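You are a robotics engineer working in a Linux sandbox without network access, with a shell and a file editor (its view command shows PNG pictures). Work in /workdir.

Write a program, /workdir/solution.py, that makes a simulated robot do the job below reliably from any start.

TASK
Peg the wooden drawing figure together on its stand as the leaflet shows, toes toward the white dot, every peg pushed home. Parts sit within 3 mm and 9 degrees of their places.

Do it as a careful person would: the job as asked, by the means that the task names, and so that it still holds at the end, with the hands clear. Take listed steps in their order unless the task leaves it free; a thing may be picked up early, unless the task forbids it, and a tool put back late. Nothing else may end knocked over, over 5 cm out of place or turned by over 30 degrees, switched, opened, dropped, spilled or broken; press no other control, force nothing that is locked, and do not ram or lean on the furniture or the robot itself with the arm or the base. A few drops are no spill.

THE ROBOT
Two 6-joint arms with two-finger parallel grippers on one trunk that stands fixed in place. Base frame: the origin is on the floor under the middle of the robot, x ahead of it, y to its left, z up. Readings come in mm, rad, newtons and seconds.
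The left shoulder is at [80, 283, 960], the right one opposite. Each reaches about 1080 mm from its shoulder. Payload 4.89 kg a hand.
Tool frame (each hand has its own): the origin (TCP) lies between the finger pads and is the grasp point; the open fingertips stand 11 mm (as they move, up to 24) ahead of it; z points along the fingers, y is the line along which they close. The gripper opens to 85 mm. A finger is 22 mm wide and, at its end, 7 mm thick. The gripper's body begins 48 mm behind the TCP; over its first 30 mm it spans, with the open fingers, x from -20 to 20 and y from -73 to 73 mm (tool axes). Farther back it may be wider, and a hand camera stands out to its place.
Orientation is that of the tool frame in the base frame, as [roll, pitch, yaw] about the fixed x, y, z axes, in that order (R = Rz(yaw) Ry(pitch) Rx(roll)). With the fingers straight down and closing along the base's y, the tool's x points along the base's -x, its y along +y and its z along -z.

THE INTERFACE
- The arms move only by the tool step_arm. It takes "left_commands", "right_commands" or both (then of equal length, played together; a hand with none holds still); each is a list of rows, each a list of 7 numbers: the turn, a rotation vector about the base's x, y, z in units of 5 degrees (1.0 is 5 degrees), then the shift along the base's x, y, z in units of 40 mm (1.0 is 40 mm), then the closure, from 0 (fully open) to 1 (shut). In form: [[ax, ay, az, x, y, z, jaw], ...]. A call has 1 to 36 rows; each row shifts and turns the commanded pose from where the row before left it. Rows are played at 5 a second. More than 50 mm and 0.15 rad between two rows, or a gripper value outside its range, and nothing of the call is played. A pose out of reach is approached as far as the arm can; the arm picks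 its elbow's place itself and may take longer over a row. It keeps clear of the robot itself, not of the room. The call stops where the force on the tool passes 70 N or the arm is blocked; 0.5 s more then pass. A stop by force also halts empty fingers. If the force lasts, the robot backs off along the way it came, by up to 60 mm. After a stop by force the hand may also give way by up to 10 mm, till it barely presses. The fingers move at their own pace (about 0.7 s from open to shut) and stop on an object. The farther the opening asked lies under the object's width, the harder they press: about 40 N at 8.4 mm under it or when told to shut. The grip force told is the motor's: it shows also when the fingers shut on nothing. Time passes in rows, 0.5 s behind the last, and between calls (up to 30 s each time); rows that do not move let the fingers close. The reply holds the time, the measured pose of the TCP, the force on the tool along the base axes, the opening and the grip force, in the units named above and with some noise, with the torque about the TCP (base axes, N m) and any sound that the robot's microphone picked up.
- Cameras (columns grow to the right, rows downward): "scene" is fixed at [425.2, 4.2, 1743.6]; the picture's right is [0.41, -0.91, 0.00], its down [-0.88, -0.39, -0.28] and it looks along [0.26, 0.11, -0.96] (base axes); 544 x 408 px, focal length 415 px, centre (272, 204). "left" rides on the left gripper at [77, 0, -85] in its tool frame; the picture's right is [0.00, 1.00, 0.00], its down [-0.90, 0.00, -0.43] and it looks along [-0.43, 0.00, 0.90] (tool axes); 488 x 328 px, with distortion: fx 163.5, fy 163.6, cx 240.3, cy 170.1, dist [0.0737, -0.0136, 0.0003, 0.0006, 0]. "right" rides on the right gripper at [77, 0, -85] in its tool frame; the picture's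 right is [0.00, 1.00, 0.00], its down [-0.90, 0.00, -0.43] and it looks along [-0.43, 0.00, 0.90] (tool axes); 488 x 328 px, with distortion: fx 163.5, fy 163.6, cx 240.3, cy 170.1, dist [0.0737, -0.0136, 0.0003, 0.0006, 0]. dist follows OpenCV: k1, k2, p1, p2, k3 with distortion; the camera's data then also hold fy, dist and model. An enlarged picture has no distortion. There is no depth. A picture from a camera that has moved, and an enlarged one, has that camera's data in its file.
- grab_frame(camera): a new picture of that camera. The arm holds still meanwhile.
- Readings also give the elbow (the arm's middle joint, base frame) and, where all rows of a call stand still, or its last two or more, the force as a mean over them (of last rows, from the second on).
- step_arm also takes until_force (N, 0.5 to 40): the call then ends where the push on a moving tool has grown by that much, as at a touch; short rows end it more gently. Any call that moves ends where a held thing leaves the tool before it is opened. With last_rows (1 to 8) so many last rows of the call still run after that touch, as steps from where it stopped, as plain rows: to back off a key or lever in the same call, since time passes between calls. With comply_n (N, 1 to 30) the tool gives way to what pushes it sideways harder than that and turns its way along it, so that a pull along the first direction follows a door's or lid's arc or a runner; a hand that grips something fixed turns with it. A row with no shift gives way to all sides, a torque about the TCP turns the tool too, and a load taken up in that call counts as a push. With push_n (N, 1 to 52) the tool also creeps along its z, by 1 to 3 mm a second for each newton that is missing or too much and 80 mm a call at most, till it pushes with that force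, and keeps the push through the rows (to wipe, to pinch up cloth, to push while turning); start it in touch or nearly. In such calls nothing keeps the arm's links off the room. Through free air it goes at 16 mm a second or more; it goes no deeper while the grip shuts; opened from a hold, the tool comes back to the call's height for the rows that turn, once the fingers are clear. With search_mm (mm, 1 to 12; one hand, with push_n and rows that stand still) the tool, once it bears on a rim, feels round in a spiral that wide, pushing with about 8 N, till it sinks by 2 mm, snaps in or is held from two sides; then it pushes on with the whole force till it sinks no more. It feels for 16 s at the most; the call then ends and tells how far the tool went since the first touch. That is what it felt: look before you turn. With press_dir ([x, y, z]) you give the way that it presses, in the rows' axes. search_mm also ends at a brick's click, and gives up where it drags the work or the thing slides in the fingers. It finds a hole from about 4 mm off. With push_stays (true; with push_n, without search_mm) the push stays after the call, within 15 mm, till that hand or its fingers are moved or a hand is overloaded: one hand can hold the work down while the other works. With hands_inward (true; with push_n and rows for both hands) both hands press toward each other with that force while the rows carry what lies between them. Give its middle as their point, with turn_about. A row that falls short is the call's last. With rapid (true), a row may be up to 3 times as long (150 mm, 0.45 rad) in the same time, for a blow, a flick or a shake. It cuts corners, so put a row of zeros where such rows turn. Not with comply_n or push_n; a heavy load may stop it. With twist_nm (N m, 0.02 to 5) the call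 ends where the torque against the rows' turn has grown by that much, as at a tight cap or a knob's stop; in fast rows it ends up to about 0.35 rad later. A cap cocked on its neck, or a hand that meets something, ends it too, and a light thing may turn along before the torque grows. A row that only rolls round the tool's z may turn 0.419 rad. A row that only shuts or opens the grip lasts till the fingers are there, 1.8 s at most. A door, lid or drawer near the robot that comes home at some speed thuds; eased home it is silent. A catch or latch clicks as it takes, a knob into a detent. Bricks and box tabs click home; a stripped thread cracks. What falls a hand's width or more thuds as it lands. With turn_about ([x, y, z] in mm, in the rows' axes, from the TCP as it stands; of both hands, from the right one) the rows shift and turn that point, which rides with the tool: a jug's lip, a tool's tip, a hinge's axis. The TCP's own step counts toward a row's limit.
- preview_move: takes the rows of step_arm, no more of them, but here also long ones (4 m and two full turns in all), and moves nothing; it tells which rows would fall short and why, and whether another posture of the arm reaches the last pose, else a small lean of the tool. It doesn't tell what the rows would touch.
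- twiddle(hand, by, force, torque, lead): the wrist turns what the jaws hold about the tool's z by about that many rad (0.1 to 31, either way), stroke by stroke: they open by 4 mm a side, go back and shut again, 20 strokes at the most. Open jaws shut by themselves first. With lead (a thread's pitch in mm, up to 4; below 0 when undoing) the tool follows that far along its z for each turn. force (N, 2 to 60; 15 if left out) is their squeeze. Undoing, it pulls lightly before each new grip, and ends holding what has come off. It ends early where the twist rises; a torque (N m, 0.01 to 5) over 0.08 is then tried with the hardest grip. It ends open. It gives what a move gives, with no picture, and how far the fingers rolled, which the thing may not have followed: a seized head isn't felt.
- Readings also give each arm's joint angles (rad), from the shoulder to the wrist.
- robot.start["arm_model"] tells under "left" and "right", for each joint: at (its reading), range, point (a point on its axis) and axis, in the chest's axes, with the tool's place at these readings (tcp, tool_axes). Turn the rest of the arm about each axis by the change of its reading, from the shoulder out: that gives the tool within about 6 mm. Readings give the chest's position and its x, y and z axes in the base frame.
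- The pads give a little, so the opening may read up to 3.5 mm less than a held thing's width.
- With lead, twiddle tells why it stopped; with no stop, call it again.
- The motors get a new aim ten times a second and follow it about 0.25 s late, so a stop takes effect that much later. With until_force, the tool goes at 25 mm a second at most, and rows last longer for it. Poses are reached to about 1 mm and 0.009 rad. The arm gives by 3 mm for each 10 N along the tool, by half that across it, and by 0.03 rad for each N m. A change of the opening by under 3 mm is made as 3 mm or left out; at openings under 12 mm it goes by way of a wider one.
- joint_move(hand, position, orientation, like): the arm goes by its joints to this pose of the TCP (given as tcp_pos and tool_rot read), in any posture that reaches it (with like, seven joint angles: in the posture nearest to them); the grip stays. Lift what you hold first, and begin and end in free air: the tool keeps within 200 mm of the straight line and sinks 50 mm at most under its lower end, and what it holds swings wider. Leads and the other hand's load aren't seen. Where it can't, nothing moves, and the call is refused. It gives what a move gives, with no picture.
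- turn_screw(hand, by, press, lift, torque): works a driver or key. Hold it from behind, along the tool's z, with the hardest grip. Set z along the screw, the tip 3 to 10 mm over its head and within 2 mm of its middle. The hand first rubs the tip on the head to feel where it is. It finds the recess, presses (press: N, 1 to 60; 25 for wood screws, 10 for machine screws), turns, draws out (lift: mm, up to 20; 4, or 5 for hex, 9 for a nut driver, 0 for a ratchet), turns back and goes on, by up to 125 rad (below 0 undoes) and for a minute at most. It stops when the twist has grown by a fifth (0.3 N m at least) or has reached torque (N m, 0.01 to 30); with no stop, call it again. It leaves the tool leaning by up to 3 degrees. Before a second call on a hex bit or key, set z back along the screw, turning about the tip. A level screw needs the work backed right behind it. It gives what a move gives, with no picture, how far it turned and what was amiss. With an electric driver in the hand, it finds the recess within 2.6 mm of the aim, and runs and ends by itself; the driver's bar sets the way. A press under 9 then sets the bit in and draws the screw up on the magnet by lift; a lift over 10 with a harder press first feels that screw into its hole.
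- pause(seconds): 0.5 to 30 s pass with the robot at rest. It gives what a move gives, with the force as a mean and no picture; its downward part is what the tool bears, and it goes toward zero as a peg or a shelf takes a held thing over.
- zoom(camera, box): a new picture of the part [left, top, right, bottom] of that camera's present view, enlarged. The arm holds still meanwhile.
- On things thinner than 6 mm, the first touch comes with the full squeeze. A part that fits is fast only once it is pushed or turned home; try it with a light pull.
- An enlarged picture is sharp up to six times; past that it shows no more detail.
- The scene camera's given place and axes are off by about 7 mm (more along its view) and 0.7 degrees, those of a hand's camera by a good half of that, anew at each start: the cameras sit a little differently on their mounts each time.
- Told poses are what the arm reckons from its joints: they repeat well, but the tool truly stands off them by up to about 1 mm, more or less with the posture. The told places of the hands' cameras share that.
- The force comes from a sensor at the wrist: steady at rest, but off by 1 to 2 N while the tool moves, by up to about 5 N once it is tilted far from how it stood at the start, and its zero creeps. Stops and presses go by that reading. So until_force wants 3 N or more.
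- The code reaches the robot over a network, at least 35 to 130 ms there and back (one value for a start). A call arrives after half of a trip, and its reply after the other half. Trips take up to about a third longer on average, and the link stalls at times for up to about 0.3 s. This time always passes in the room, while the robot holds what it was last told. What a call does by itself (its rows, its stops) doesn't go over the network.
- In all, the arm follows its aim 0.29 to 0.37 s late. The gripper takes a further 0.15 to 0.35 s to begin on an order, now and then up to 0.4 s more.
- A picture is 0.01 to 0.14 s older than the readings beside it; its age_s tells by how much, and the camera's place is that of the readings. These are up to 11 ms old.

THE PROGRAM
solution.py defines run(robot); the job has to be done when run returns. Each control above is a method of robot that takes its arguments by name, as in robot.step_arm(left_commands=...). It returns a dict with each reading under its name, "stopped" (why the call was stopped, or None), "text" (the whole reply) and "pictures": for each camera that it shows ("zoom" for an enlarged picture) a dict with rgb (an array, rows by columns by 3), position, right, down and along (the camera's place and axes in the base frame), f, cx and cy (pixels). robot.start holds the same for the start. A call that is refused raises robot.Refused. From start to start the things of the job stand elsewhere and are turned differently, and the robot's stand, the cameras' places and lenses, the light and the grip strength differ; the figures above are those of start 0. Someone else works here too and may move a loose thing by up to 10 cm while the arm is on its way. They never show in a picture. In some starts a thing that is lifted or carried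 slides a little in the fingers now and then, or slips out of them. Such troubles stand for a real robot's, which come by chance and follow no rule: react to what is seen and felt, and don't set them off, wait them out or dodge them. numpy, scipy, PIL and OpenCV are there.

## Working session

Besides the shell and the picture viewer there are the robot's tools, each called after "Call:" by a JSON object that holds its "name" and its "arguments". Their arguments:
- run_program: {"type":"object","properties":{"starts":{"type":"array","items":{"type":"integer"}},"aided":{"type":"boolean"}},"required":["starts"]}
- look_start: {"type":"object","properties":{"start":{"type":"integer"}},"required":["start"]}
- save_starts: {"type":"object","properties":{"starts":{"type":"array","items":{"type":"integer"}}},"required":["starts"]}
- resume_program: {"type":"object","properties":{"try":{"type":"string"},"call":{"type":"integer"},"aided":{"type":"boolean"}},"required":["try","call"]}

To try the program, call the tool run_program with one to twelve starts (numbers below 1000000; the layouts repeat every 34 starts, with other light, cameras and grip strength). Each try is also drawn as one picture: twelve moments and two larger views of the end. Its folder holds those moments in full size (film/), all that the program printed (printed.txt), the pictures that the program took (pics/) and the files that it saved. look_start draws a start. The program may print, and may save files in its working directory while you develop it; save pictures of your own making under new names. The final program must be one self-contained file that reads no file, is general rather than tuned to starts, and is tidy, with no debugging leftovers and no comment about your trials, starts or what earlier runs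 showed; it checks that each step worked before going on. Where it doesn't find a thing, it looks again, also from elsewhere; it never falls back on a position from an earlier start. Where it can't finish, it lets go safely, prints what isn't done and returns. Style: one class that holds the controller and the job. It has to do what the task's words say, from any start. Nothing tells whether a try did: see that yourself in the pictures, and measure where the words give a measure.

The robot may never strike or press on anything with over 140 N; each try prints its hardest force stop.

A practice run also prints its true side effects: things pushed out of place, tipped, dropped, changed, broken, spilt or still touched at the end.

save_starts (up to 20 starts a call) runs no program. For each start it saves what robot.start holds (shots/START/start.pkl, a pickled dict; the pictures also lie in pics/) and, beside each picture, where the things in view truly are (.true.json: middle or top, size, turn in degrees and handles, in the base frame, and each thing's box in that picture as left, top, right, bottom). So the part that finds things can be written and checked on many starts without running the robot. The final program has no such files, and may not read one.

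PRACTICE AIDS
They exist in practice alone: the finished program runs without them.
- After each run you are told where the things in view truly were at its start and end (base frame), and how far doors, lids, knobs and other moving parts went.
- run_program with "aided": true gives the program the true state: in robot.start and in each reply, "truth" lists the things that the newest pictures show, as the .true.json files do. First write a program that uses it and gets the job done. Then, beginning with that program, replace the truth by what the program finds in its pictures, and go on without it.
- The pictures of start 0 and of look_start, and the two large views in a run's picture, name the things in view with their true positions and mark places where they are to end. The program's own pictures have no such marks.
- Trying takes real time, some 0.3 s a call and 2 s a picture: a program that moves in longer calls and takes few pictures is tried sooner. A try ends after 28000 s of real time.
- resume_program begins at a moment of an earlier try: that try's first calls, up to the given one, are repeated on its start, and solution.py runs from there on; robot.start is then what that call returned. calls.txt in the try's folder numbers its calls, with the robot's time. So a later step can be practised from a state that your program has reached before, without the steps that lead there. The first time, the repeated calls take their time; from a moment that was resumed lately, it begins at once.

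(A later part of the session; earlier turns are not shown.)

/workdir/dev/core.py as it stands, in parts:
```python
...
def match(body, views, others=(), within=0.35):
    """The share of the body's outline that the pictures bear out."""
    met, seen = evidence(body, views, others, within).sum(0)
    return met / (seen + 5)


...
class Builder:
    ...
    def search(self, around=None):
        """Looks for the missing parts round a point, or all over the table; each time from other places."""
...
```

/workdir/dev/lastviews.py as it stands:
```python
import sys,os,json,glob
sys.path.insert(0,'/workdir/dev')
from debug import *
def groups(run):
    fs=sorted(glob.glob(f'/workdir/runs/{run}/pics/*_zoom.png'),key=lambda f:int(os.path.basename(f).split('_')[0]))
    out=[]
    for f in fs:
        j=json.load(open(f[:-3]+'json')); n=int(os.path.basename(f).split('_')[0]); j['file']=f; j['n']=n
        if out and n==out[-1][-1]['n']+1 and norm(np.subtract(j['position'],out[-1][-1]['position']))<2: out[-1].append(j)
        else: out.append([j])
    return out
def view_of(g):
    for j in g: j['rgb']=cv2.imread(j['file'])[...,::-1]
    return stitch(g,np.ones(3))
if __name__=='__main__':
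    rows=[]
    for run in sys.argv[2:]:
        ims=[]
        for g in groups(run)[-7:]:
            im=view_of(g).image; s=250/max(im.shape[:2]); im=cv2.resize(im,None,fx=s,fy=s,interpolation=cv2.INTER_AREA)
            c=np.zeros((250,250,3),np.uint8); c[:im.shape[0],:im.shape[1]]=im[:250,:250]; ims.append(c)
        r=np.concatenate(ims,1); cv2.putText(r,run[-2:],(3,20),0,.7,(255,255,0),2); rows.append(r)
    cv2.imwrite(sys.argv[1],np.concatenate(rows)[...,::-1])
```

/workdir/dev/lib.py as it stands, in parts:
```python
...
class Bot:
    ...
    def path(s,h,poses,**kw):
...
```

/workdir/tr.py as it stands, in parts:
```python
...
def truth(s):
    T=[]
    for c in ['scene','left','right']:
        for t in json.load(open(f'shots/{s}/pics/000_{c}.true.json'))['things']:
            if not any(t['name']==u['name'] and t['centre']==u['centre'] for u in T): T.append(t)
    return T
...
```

View /workdir/v.png

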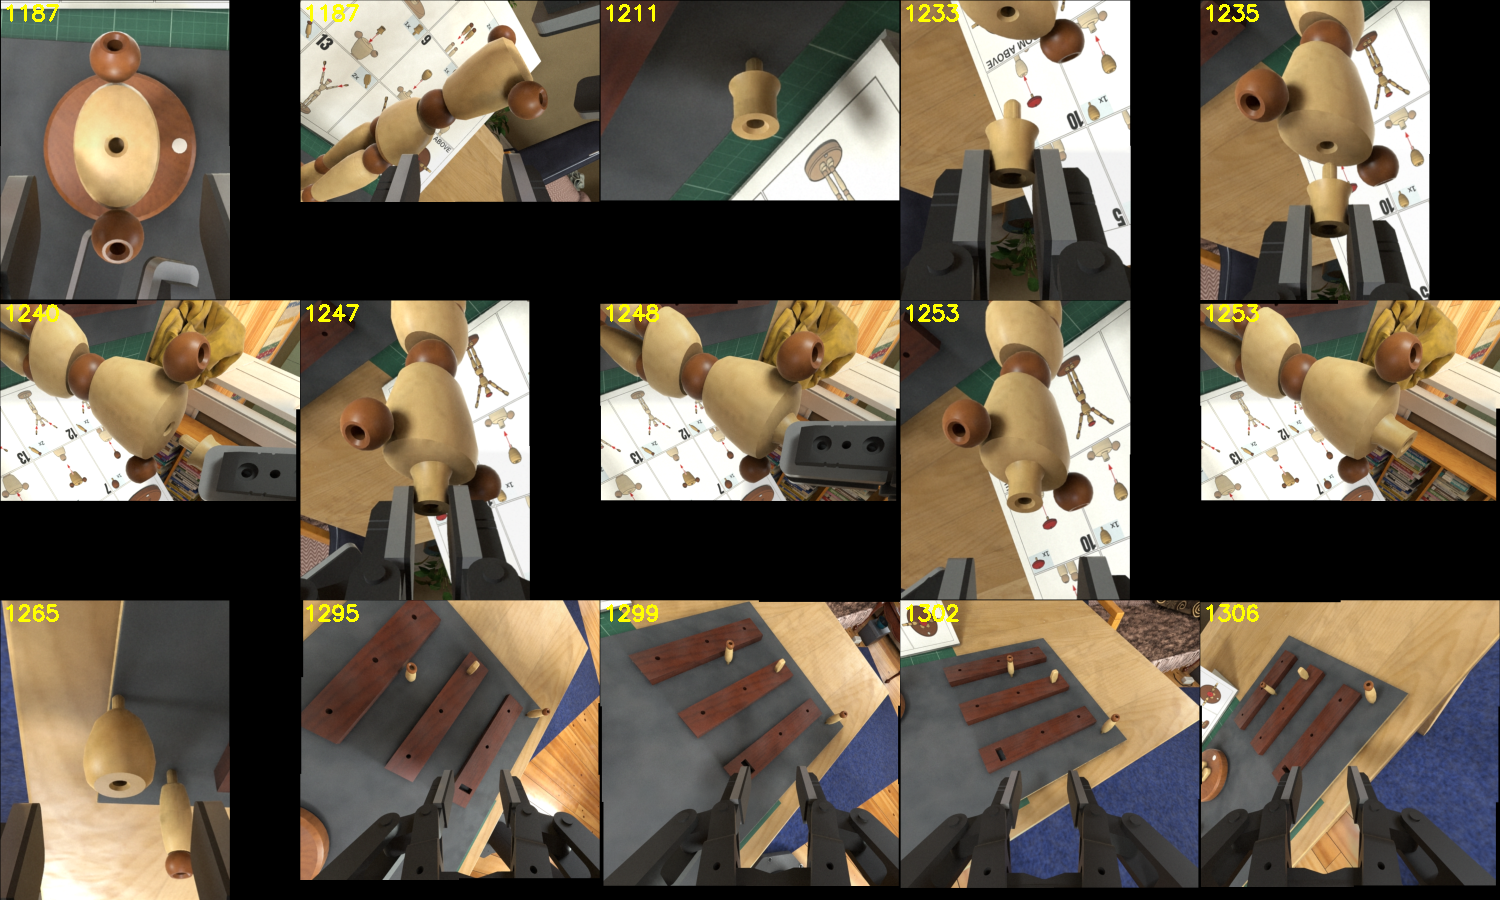

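```bash
cd /workdir; cat > dev/slips.py <<'E'
import glob,re,os,numpy as np
NAMES={'waist':'waist ball','beret':'red beret'}
for d in sorted(glob.glob('runs/0[23][0-9]_*')):
    if not(os.path.exists(d+'/truth.log') and os.path.exists(d+'/log.txt')) or d<'runs/021': continue
    log=open(d+'/log.txt').read().splitlines(); calls={l.split()[0]:l for l in open(d+'/calls.log')}
    tl=open(d+'/truth.log').read().splitlines()
    for n,l in calls.items():
        if 'held thing left' not in l: continue
        n=int(n); g=[x for x in log if re.match(r'\d+ t\d+ (GRIP|DETOUR) \w+.* at\[',x) and int(x.split()[0])<n][-1]
        kind=re.search(r'(?:GRIP|DETOUR) (.*) at\[',g).group(1); src=re.search(r'at\[(.*?)\]',g).group(1)
        tcp=np.array(eval(re.findall(r'\[[-\d., ]+\]',l)[0])); row=re.search(r'row (\d+)',l).group(1)
        name=NAMES.get(kind,'wooden '+kind)
        mv=[x for x in tl if name in x and n-3<=int(x.split()[0])<=n+70]
        pts=[np.array(eval(re.findall(r'\[[-\d., ]+\]',x)[-1])) for x in mv]
        pts=[p for p in pts if p[2]<775]
        print(d[5:],kind,'from',src,'row',row,'tcp',tcp.round().astype(int),'->',*( [pts[-1].astype(int),(pts[-1]-tcp)[:2].round().astype(int)] if pts else ['?']))
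E
python dev/slips.py
```

```text
024_start11 foot from 765 34 754 row 6 tcp [771  72 796] -> [763  73 755] [-8  1]
024_start11 thigh from 938 508 748 row 24 tcp [804 425 803] -> [894 445 767] [90 20]
024_start11 thigh from 977 -109 749 row 16 tcp [910 -55 818] -> [863 -25 768] [-47  30]
025_start0 thigh from 939 -131 747 row 16 tcp [852 -56 820] -> [812 -58 747] [-40  -2]
025_start0 neck from 752 388 754 row 12 tcp [772 300 895] -> [773 296 757] [ 1 -4]
025_start12 waist from 623 -272 757 row 36 tcp [772 -31 863] -> [772 -41 761] [  0 -10]
025_start19 hand from 690 235 762 row 24 tcp [737 212 801] -> [724 152 742] [-13 -60]
025_start19 hand from 733 200 743 row 14 tcp [718 147 798] -> [724 152 742] [6 5]
026_start52 beret from 780 227 754 row 7 tcp [789 163 807] -> [782 194 769] [-7 31]
027_start41 hand from 690 334 761 row 18 tcp [810 265 886] -> [794 341 754] [-16  76]
027_start49 shin from 930 -163 778 row 29 tcp [882 -34 810] -> [ 899 -111  745] [ 17 -77]
028_start35 forearm from 820 -207 764 row 21 tcp [ 782 -101  850] -> ?
028_start49 pelvis from 867 111 751 row 6 tcp [853 113 788] -> [854 111 752] [ 1 -2]
028_start49 hand from 835 -163 761 row 9 tcp [ 792 -142  802] -> ?
029_start34 head from 699 80 765 row 7 tcp [694 133 843] -> [629 127 758] [-64  -6]
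029_start34 upper arm from 832 -148 768 row 10 tcp [811  39 908] -> ?
029_start43 waist from 629 172 749 row 7 tcp [665 193 800] -> [641 172 746] [-24 -21]
029_start43 hand from 691 385 762 row 23 tcp [ 791  278 1001] -> [779 236 742] [-12 -42]
032_start46 shin from 690 413 778 row 8 tcp [753 328 826] -> [762 304 757] [  9 -24]
032_start46 shin from 789 353 757 row 14 tcp [748 276 798] -> [762 304 757] [14 28]
032_start46 hand from 785 -214 761 row 17 tcp [763 -85 816] -> ?
032_start52 foot from 706 40 753 row 30 tcp [833  13 830] -> [786  36 746] [-47  23]
032_start52 forearm from 959 -282 763 row 32 tcp [ 886  -77 1082] -> ?
```

```bash
cd /workdir/dev; cat > between.py <<'E'
from lastviews import *
run,t0,t1=sys.argv[1],float(sys.argv[2]),float(sys.argv[3]); N=int(sys.argv[4]) if len(sys.argv)>4 else 18
gs=groups(run)
calls=[l.split() for l in open(f'/workdir/runs/{run}/calls.txt') if l[0].isdigit()]
zt=[float(c[1]) for c in calls if c[3]=='zoom']; k=0; ims=[]
for g in gs:
    t=zt[k]; k+=len(g)
    if t0<t<t1:
        im=view_of(g).image; s=260/max(im.shape[:2]); im=cv2.resize(im,None,fx=s,fy=s,interpolation=cv2.INTER_AREA)
        c=np.zeros((260,260,3),np.uint8); c[:im.shape[0],:im.shape[1]]=im[:260,:260]; cv2.putText(c,str(int(t)),(3,20),0,.7,(255,255,0),2); ims.append(c)
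print(len(ims)); ims=ims[:N]; ims+=[0*ims[0]]*(-len(ims)%6)
cv2.imwrite('/workdir/v.png',np.concatenate([np.concatenate(ims[k:k+6],1) for k in range(0,len(ims),6)])[...,::-1])
E
python between.py 034_start343 1130 1226 24
```

```text
16
```

View /workdir/v.png

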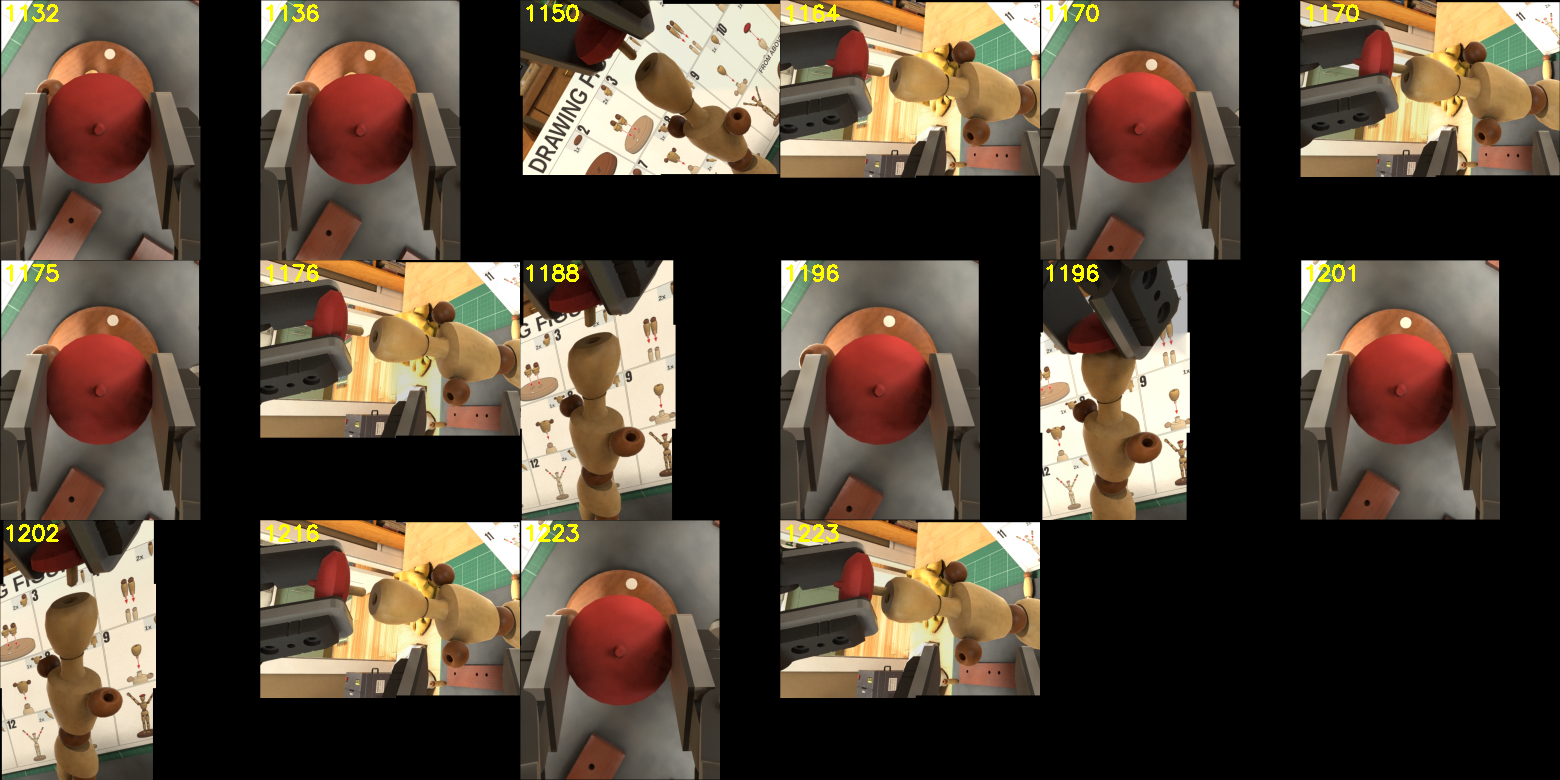

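```bash
cd /workdir; cmp solution.py dev/sol_033.py && echo same; wc -l solution.py; python -c "import ast;t=ast.parse(open('solution.py').read());print([ (type(n).__name__, getattr(n,'name','')) for n in t.body if isinstance(n,(ast.ClassDef,ast.FunctionDef))]); print([ast.unparse(n) for n in ast.walk(t) if isinstance(n,(ast.Import,ast.ImportFrom))])"; grep -n -i -E "open\(|truth|pickle|imwrite|\.save|self\.log|trial|start [0-9]|run [0-9]|debug|TODO" solution.py; grep -n "print(" solution.py; ls
```

```text
same
2414 solution.py
[('FunctionDef', 'norm'), ('FunctionDef', 'cross'), ('FunctionDef', 'unit'), ('FunctionDef', 'frame'), ('FunctionDef', 'shift'), ('FunctionDef', 'spin'), ('FunctionDef', 'inv'), ('FunctionDef', 'apply'), ('FunctionDef', 'point'), ('FunctionDef', 'turn_between'), ('FunctionDef', 'nudged'), ('FunctionDef', 'swing'), ('FunctionDef', 'angle_between'), ('FunctionDef', 'bearing'), ('FunctionDef', 'grid'), ('FunctionDef', 'among'), ('FunctionDef', 'without'), ('FunctionDef', 'thinned'), ('FunctionDef', 'loft'), ('FunctionDef', 'oval'), ('FunctionDef', 'ball'), ('FunctionDef', 'rounded'), ('FunctionDef', 'solid'), ('FunctionDef', 'mark'), ('FunctionDef', 'hole'), ('FunctionDef', 'peg'), ('FunctionDef', 'depth_in'), ('FunctionDef', 'make_shape'), ('FunctionDef', 'resting_ways'), ('FunctionDef', 'lies_steady'), ('FunctionDef', 'limb'), ('FunctionDef', 'make_kit'), ('FunctionDef', 'thing'), ('FunctionDef', 'middle'), ('FunctionDef', 'put'), ('FunctionDef', 'move'), ('FunctionDef', 'astride'), ('FunctionDef', 'forward'), ('FunctionDef', 'inverse'), ('FunctionDef', 'sweep'), ('FunctionDef', 'fingertip'), ('FunctionDef', 'gripper_balls'), ('FunctionDef', 'arm_balls'), ('FunctionDef', 'sight_clearance'), ('FunctionDef', 'ball_gaps'), ('FunctionDef', 'make_cloud'),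 ('FunctionDef', 'cloud_gaps'), ('FunctionDef', 'ways_to_hold'), ('FunctionDef', 'ground_gaps'), ('FunctionDef', 'repriced'), ('FunctionDef', 'project'), ('FunctionDef', 'pixels_per_mm'), ('FunctionDef', 'sample'), ('FunctionDef', 'plan_of'), ('FunctionDef', 'ramp'), ('FunctionDef', 'tints'), ('FunctionDef', 'looks_like'), ('FunctionDef', 'hidden'), ('FunctionDef', 'outline'), ('FunctionDef', 'find_edges'), ('FunctionDef', 'leeway'), ('FunctionDef', 'loosely'), ('FunctionDef', 'fit'), ('FunctionDef', 'evidence'), ('FunctionDef', 'match'), ('FunctionDef', 'find_stand'), ('FunctionDef', 'camera_pose'), ('FunctionDef', 'stitch'), ('FunctionDef', 'blank_out'), ('FunctionDef', 'layer'), ('FunctionDef', 'mean_plan'), ('FunctionDef', 'opened'), ('FunctionDef', 'find_board'), ('FunctionDef', 'on_board'), ('FunctionDef', 'ground'), ('FunctionDef', 'find_clutter'), ('FunctionDef', 'foreground'), ('FunctionDef', 'carve'), ('FunctionDef', 'cell_index'), ('FunctionDef', 'probes'), ('FunctionDef', 'fill'), ('FunctionDef', 'proposals'), ('FunctionDef', 'settle'), ('FunctionDef', 'nearest_views'), ('FunctionDef', 'best_rival'), ('FunctionDef', 'find_parts'), ('ClassDef', 'Builder'), ('FunctionDef', 'run')]
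['import functools', 'import itertools', 'from types import SimpleNamespace', 'import cv2', 'import numpy as np', 'from scipy import ndimage, sparse', 'from scipy.spatial import ConvexHull, cKDTree', 'from scipy.spatial.transform import Rotation']
2396:            print(f"Setback at {self.readings['time']:.0f} s: {error}.")
2410:        print(f"Not done: {', '.join(left)} ({self.trouble})." if left else "The figure stands whole on its stand.")
__pycache__
dev
mont.py
pics
runs
shots
solution.py
start0
tmp.png
tr.py
v.png
```

```bash
cd /workdir; sed -n 1,120p solution.py; tail -n 150 solution.py
```

```text
"""Pegs the wooden drawing figure together on its stand. Lengths are in mm, angles in rad."""
import functools
import itertools
from types import SimpleNamespace

import cv2
import numpy as np
from scipy import ndimage, sparse
from scipy.spatial import ConvexHull, cKDTree
from scipy.spatial.transform import Rotation

X, Y, Z = np.eye(3)
ORIGIN = np.zeros(3)
rad = np.radians


# ---------------------------------------------------------------- poses (4 x 4 matrices)

def norm(v):
    return np.sqrt(np.einsum("...i,...i", v, v))


def cross(a, b):
    return a[..., [1, 2, 0]] * b[..., [2, 0, 1]] - a[..., [2, 0, 1]] * b[..., [1, 2, 0]]


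def unit(v):
    v = np.asarray(v, float)
    return v / np.maximum(norm(v), 1e-12)[..., None]


def frame(axes=np.eye(3), origin=(0, 0, 0)):
    axes, origin = np.asarray(axes, float), np.asarray(origin, float)
    T = np.zeros(np.broadcast_shapes(axes.shape[:-2], origin.shape[:-1]) + (4, 4))
    T[..., :3, :3], T[..., :3, 3], T[..., 3, 3] = axes, origin, 1
    return T


def shift(v):
    return frame(origin=v)


def spin(rotvec):
    rotvec = np.array(rotvec, float)
    return frame(Rotation.from_rotvec(rotvec.reshape(-1, 3)).as_matrix().reshape(rotvec.shape + (3,)))


def inv(T):
    return np.linalg.inv(T)


def apply(T, points):
    """Points (m, 3) under one pose or many: (..., m, 3)."""
    return points @ np.swapaxes(T[..., :3, :3], -1, -2) + T[..., None, :3, 3]


def point(T, p):
    return T[..., :3, :3] @ np.asarray(p, float) + T[..., :3, 3]


def turn_between(A, B):
    """The rotation vector, in base axes, that turns pose A into pose B."""
    return Rotation.from_matrix(B[..., :3, :3] @ np.swapaxes(A[..., :3, :3], -1, -2)).as_rotvec()


def nudged(T, twist, centre):
    """Pose T turned by twist[:3] about the point centre and shifted by twist[3:]."""
    return shift(centre + twist[..., 3:]) @ spin(twist[..., :3]) @ shift(-centre) @ T


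def swing(a, b):
    """The least turn that takes direction a to direction b."""
    axis = cross(a, b)
    angle = np.arctan2(norm(axis), a @ b)
    return spin(angle * unit(axis if norm(axis) > 1e-9 else cross(a, np.array([0.6, 0.8, 0.1]))))


def angle_between(a, b):
    return np.arccos(np.clip((unit(a) * unit(b)).sum(-1), -1, 1))


def bearing(azimuth, elevation=0.0):
    azimuth, elevation = np.broadcast_arrays(azimuth, elevation)
    return np.stack([np.cos(azimuth) * np.cos(elevation), np.sin(azimuth) * np.cos(elevation),
                     np.sin(elevation)], -1)


def grid(*axes):
    return np.stack(np.meshgrid(*axes, indexing="ij"), -1).reshape(-1, len(axes)).astype(float)


def among(item, items):
    return any(item is one for one in items)


def without(item, items):
    return [one for one in items if one is not item]


def thinned(points, cell):
    return points[np.unique(np.floor(points / cell).astype(int), axis=0, return_index=True)[1]]


# ---------------------------------------------------------------- the kit

LIGHT, BROWN, RED, MAHOGANY, WHITE, DARK = range(6)
PEG = 10.0                      # length of every peg
HIP = 12.5                      # half the distance between the legs
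STAND_HEIGHT, BOARD_HEIGHT, RACK_HEIGHT = 20.0, 8.0, 12.0
BOARD = np.array([165.0, 380.0])                # half the size of the felt board
RACK_PLACES = grid((-89, 6, 101), (-235, 235), [RACK_HEIGHT])       # on the board
SHOULDERS = [shift([29.05 * s, 0, 38.4]) @ spin(rad(30) * s * Y) @ shift(7 * Z) for s in (-1, 1)]
CIRCLE = bearing(np.arange(32) * np.pi / 16)
ANY_TURN = spin(np.arange(24)[:, None] * Z * np.pi / 12)


def loft(*rings):
    """Points on level circles, each given as (height, radius)."""
    return np.concatenate([radius * CIRCLE + height * Z for height, radius in rings])

        self.follow_stand()
        views, gone = [], []
        for _ in range(3):
            self.look_over(self.figure, views, FAR)
        if len(views) < 2:
            raise Setback("the figure cannot be seen from enough sides")
        self.fit_leaning(views)
        for part in self.figure[:0:-1]:
            if len(self.carried_by(part)) == 1 and not self.is_there(part, views):
                self.figure = without(part, self.figure)
                gone.append(part)
        self.last_seen += [middle(part) for part in gone[:1]]
        self.figure_in_doubt = False
        return views

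    def check_hands(self, views):
        """Adds close looks at the figure's hands, which turn freely on their pegs, to the views of the whole."""
        for part in self.pegged("hand"):
            close = []
            for _ in range(2):
                self.look_over([part], close, CLOSE)
            self.fit_figure(views + close)
            self.amiss += [] if self.sits_well(part) or among(part, self.amiss) else [part]

    def ill_seated(self):
        """The parts of the figure that were seen to sit amiss and still do."""
        return [part for part in self.amiss if among(part, self.figure) and not self.sits_well(part)]

    def to_reseat(self):
        return [part for part in self.ill_seated() if part.reseats < 3 and len(self.carried_by(part)) == 1]

    # ------------------------------------------------------------ the job

    def next_step(self):
        return next(((kind, parent) for kind, count, parent in STEPS if len(self.pegged(kind)) < count), None)

    def find_missing(self, needed):
        """Looks for parts that went missing; tells whether one of the needed kind is at hand."""
        while self.last_seen:
            around = self.last_seen.pop()
            if self.missing():
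                self.search(around)
        for _ in range(3):
            if needed in self.missing():
                self.search()
        return any(part.kind == needed for part in self.loose)

    def add(self, kind, parent):
        """Pegs one part of the kind into the figure, or first puts one where it can be gripped for that."""
        grip = self.choose(kind, parent)
        if np.isfinite(grip.cost):
            self.take(grip)
            self.peg_in(grip)
        elif detour := self.plan_detour(grip.part, grip.site):
            self.take(detour)
            self.lay_down(detour)
        else:
            self.push_clear(grip.part)

    def put_aside(self, hand):
        """Lays down what the hand holds, if it still holds it."""
        self.rest()
        part = self.held_part(hand)
        if self.gap(hand) < 3:
            self.held[hand] = None
            self.lose(part)
            self.figure_in_doubt |= norm(middle(part)[:2] - self.stand.T[:2, 3]) < 160
            return
        if self.figure_in_doubt:
            self.inspect()
        self.travel(OTHER[hand], PARKED)
        self.find_in_hand(self.grip, [self.close_up(hand, [self.held_part(hand)], margin=14)])
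        grip = self.plan_rest(part, None, self.present_hold(self.grip))
        if grip is None:
            self.set_down(hand)
        else:
            self.lay_down(grip)

    def set_down(self, hand):
        """Lowers the held part, turned as it is, onto a free spot of the board, and lets go at the touch."""
        part = self.held_part(hand)
        spots = apply(self.board, grid(range(-100, 101, 20), range(-320, 321, 20), [0]))
        spots = spots[np.argsort(-self.room().cloud.coarse.query(spots)[0])]
        q, slack = inverse(hand, shift(spots + 100 * Z - middle(part)) @ self.tool(hand))
        if not self.go_to_first(hand, q[slack > 0.1], 8):
            raise Setback(f"there is no place to put the {part.kind} down")
        self.line(hand, shift(-100 * Z) @ self.tool(hand), 3, until_force=4)
        self.held_part(hand)
        self.set_fingers(hand, self.gap(hand) + 2 * PLAY)
        self.held[hand] = None
        self.lose(part)
        self.line(hand, shift(3 * LIFT * Z) @ self.tool(hand), 6)

    def withdraw(self):
        """Gets both hands empty and out of the way."""
        for hand in SIDE:
            if self.held[hand]:
                self.put_aside(hand)
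        for hand in sorted(SIDE, key=lambda one: -norm(self.tool(one)[:2, 3])):
            self.travel(hand, PARKED)

    def advance(self):
        """Does the next thing that is to do; tells whether nothing is left that can be done."""
        if any(self.held.values()):
            self.withdraw()
        elif self.board is None:
            self.withdraw()
            self.survey(self.calibrate())
        elif self.figure_in_doubt:
            self.inspect()
        elif self.needs_straightening():
            self.straighten()
        elif self.to_reseat():
            self.reseat(self.to_reseat()[0])
        elif self.next_step():
            kind, parent = self.next_step()
            if not self.find_missing(kind):
                self.trouble = f"no {kind} was found"
                return True
            self.add(kind, parent)
        else:
            self.check_hands(self.inspect())
            self.checked = not (self.next_step() or self.needs_straightening() or self.to_reseat())
        return self.checked

    def attempt(self, action):
        """Returns what the action returns; if it goes wrong, tells why and returns False."""
        try:
            return action()
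        except (Setback, self.robot.Refused, ValueError, LookupError, cv2.error) as error:
            self.trouble = str(error)
            print(f"Setback at {self.readings['time']:.0f} s: {error}.")
            return False

    def work(self):
        """Builds the figure, taking setbacks as they come, and leaves with empty hands."""
        most_placed, in_vain = 0, 0
        while in_vain < PATIENCE and not self.attempt(self.advance):
            in_vain = 0 if len(self.figure) > most_placed else in_vain + 1
            most_placed = max(most_placed, len(self.figure))
        clear = any(self.attempt(self.withdraw) is None for _ in range(3))
        left = [kind for kind, count, _ in STEPS for _ in range(count - len(self.pegged(kind)))]
        left += [f"setting the {part.kind} right" for part in self.ill_seated()]
        left += [job for job, done in (("setting the figure upright", self.lean() < UPRIGHT),
                                       ("the last check", self.checked), ("withdrawing the hands", clear)) if not done]
        print(f"Not done: {', '.join(left)} ({self.trouble})." if left else "The figure stands whole on its stand.")


def run(robot):
    Builder(robot).work()
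```

```bash
cd /workdir/runs; for d in 033_* 034_*; do echo "== $d"; cat $d/printed.txt; done; ls | tail -n 5
```

```text
== 033_start27
Setback at 1028 s: the left arm was stopped on its way: stopped in row 23 (left hand): the held thing left the tool; the commanded pose is now the measured one.
The figure stands whole on its stand.
== 033_start28
The figure stands whole on its stand.
== 033_start29
The figure stands whole on its stand.
== 033_start30
Setback at 637 s: the left arm was stopped on its way: stopped in row 24 (left hand): the held thing left the tool; the commanded pose is now the measured one.
Setback at 816 s: the waist is not where it was.
The figure stands whole on its stand.
== 033_start31
Setback at 330 s: the left hand did not get hold of the foot.
Setback at 1447 s: the forearm could not be lifted.
The figure stands whole on its stand.
== 033_start32
Setback at 730 s: the chest is not where it was.
The figure stands whole on its stand.
== 033_start33
Setback at 216 s: the foot is not where it was.
The figure stands whole on its stand.
== 034_start343
Setback at 1225 s: the beret does not go into its hole.
The figure stands whole on its stand.
== 034_start347
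Setback at 267 s: the foot is not where it was.
The figure stands whole on its stand.
== 034_start349
The figure stands whole on its stand.
== 034_start353
Setback at 538 s: the right hand did not get hold of the thigh.
Setback at 600 s: the right arm was stopped on its way: stopped in row 32 (right hand): the held thing left the tool; the commanded pose is now the measured one.
Setback at 912 s: the right arm was stopped on its way: stopped in row 32 (right hand): the held thing left the tool; the commanded pose is now the measured one.
Setback at 1282 s: the left arm was stopped on its way: stopped in row 7 (left hand): the held thing left the tool; the commanded pose is now the measured one.
Not done: head, beret, upper arm, upper arm, forearm, forearm, hand, hand, the last check (no head was found).
== 034_start354
The figure stands whole on its stand.
== 034_start355
The figure stands whole on its stand.
== 034_start359
Setback at 269 s: the foot and its hole cannot be made out.
The figure stands whole on its stand.
034_start349
034_start353
034_start354
034_start355
034_start359
```

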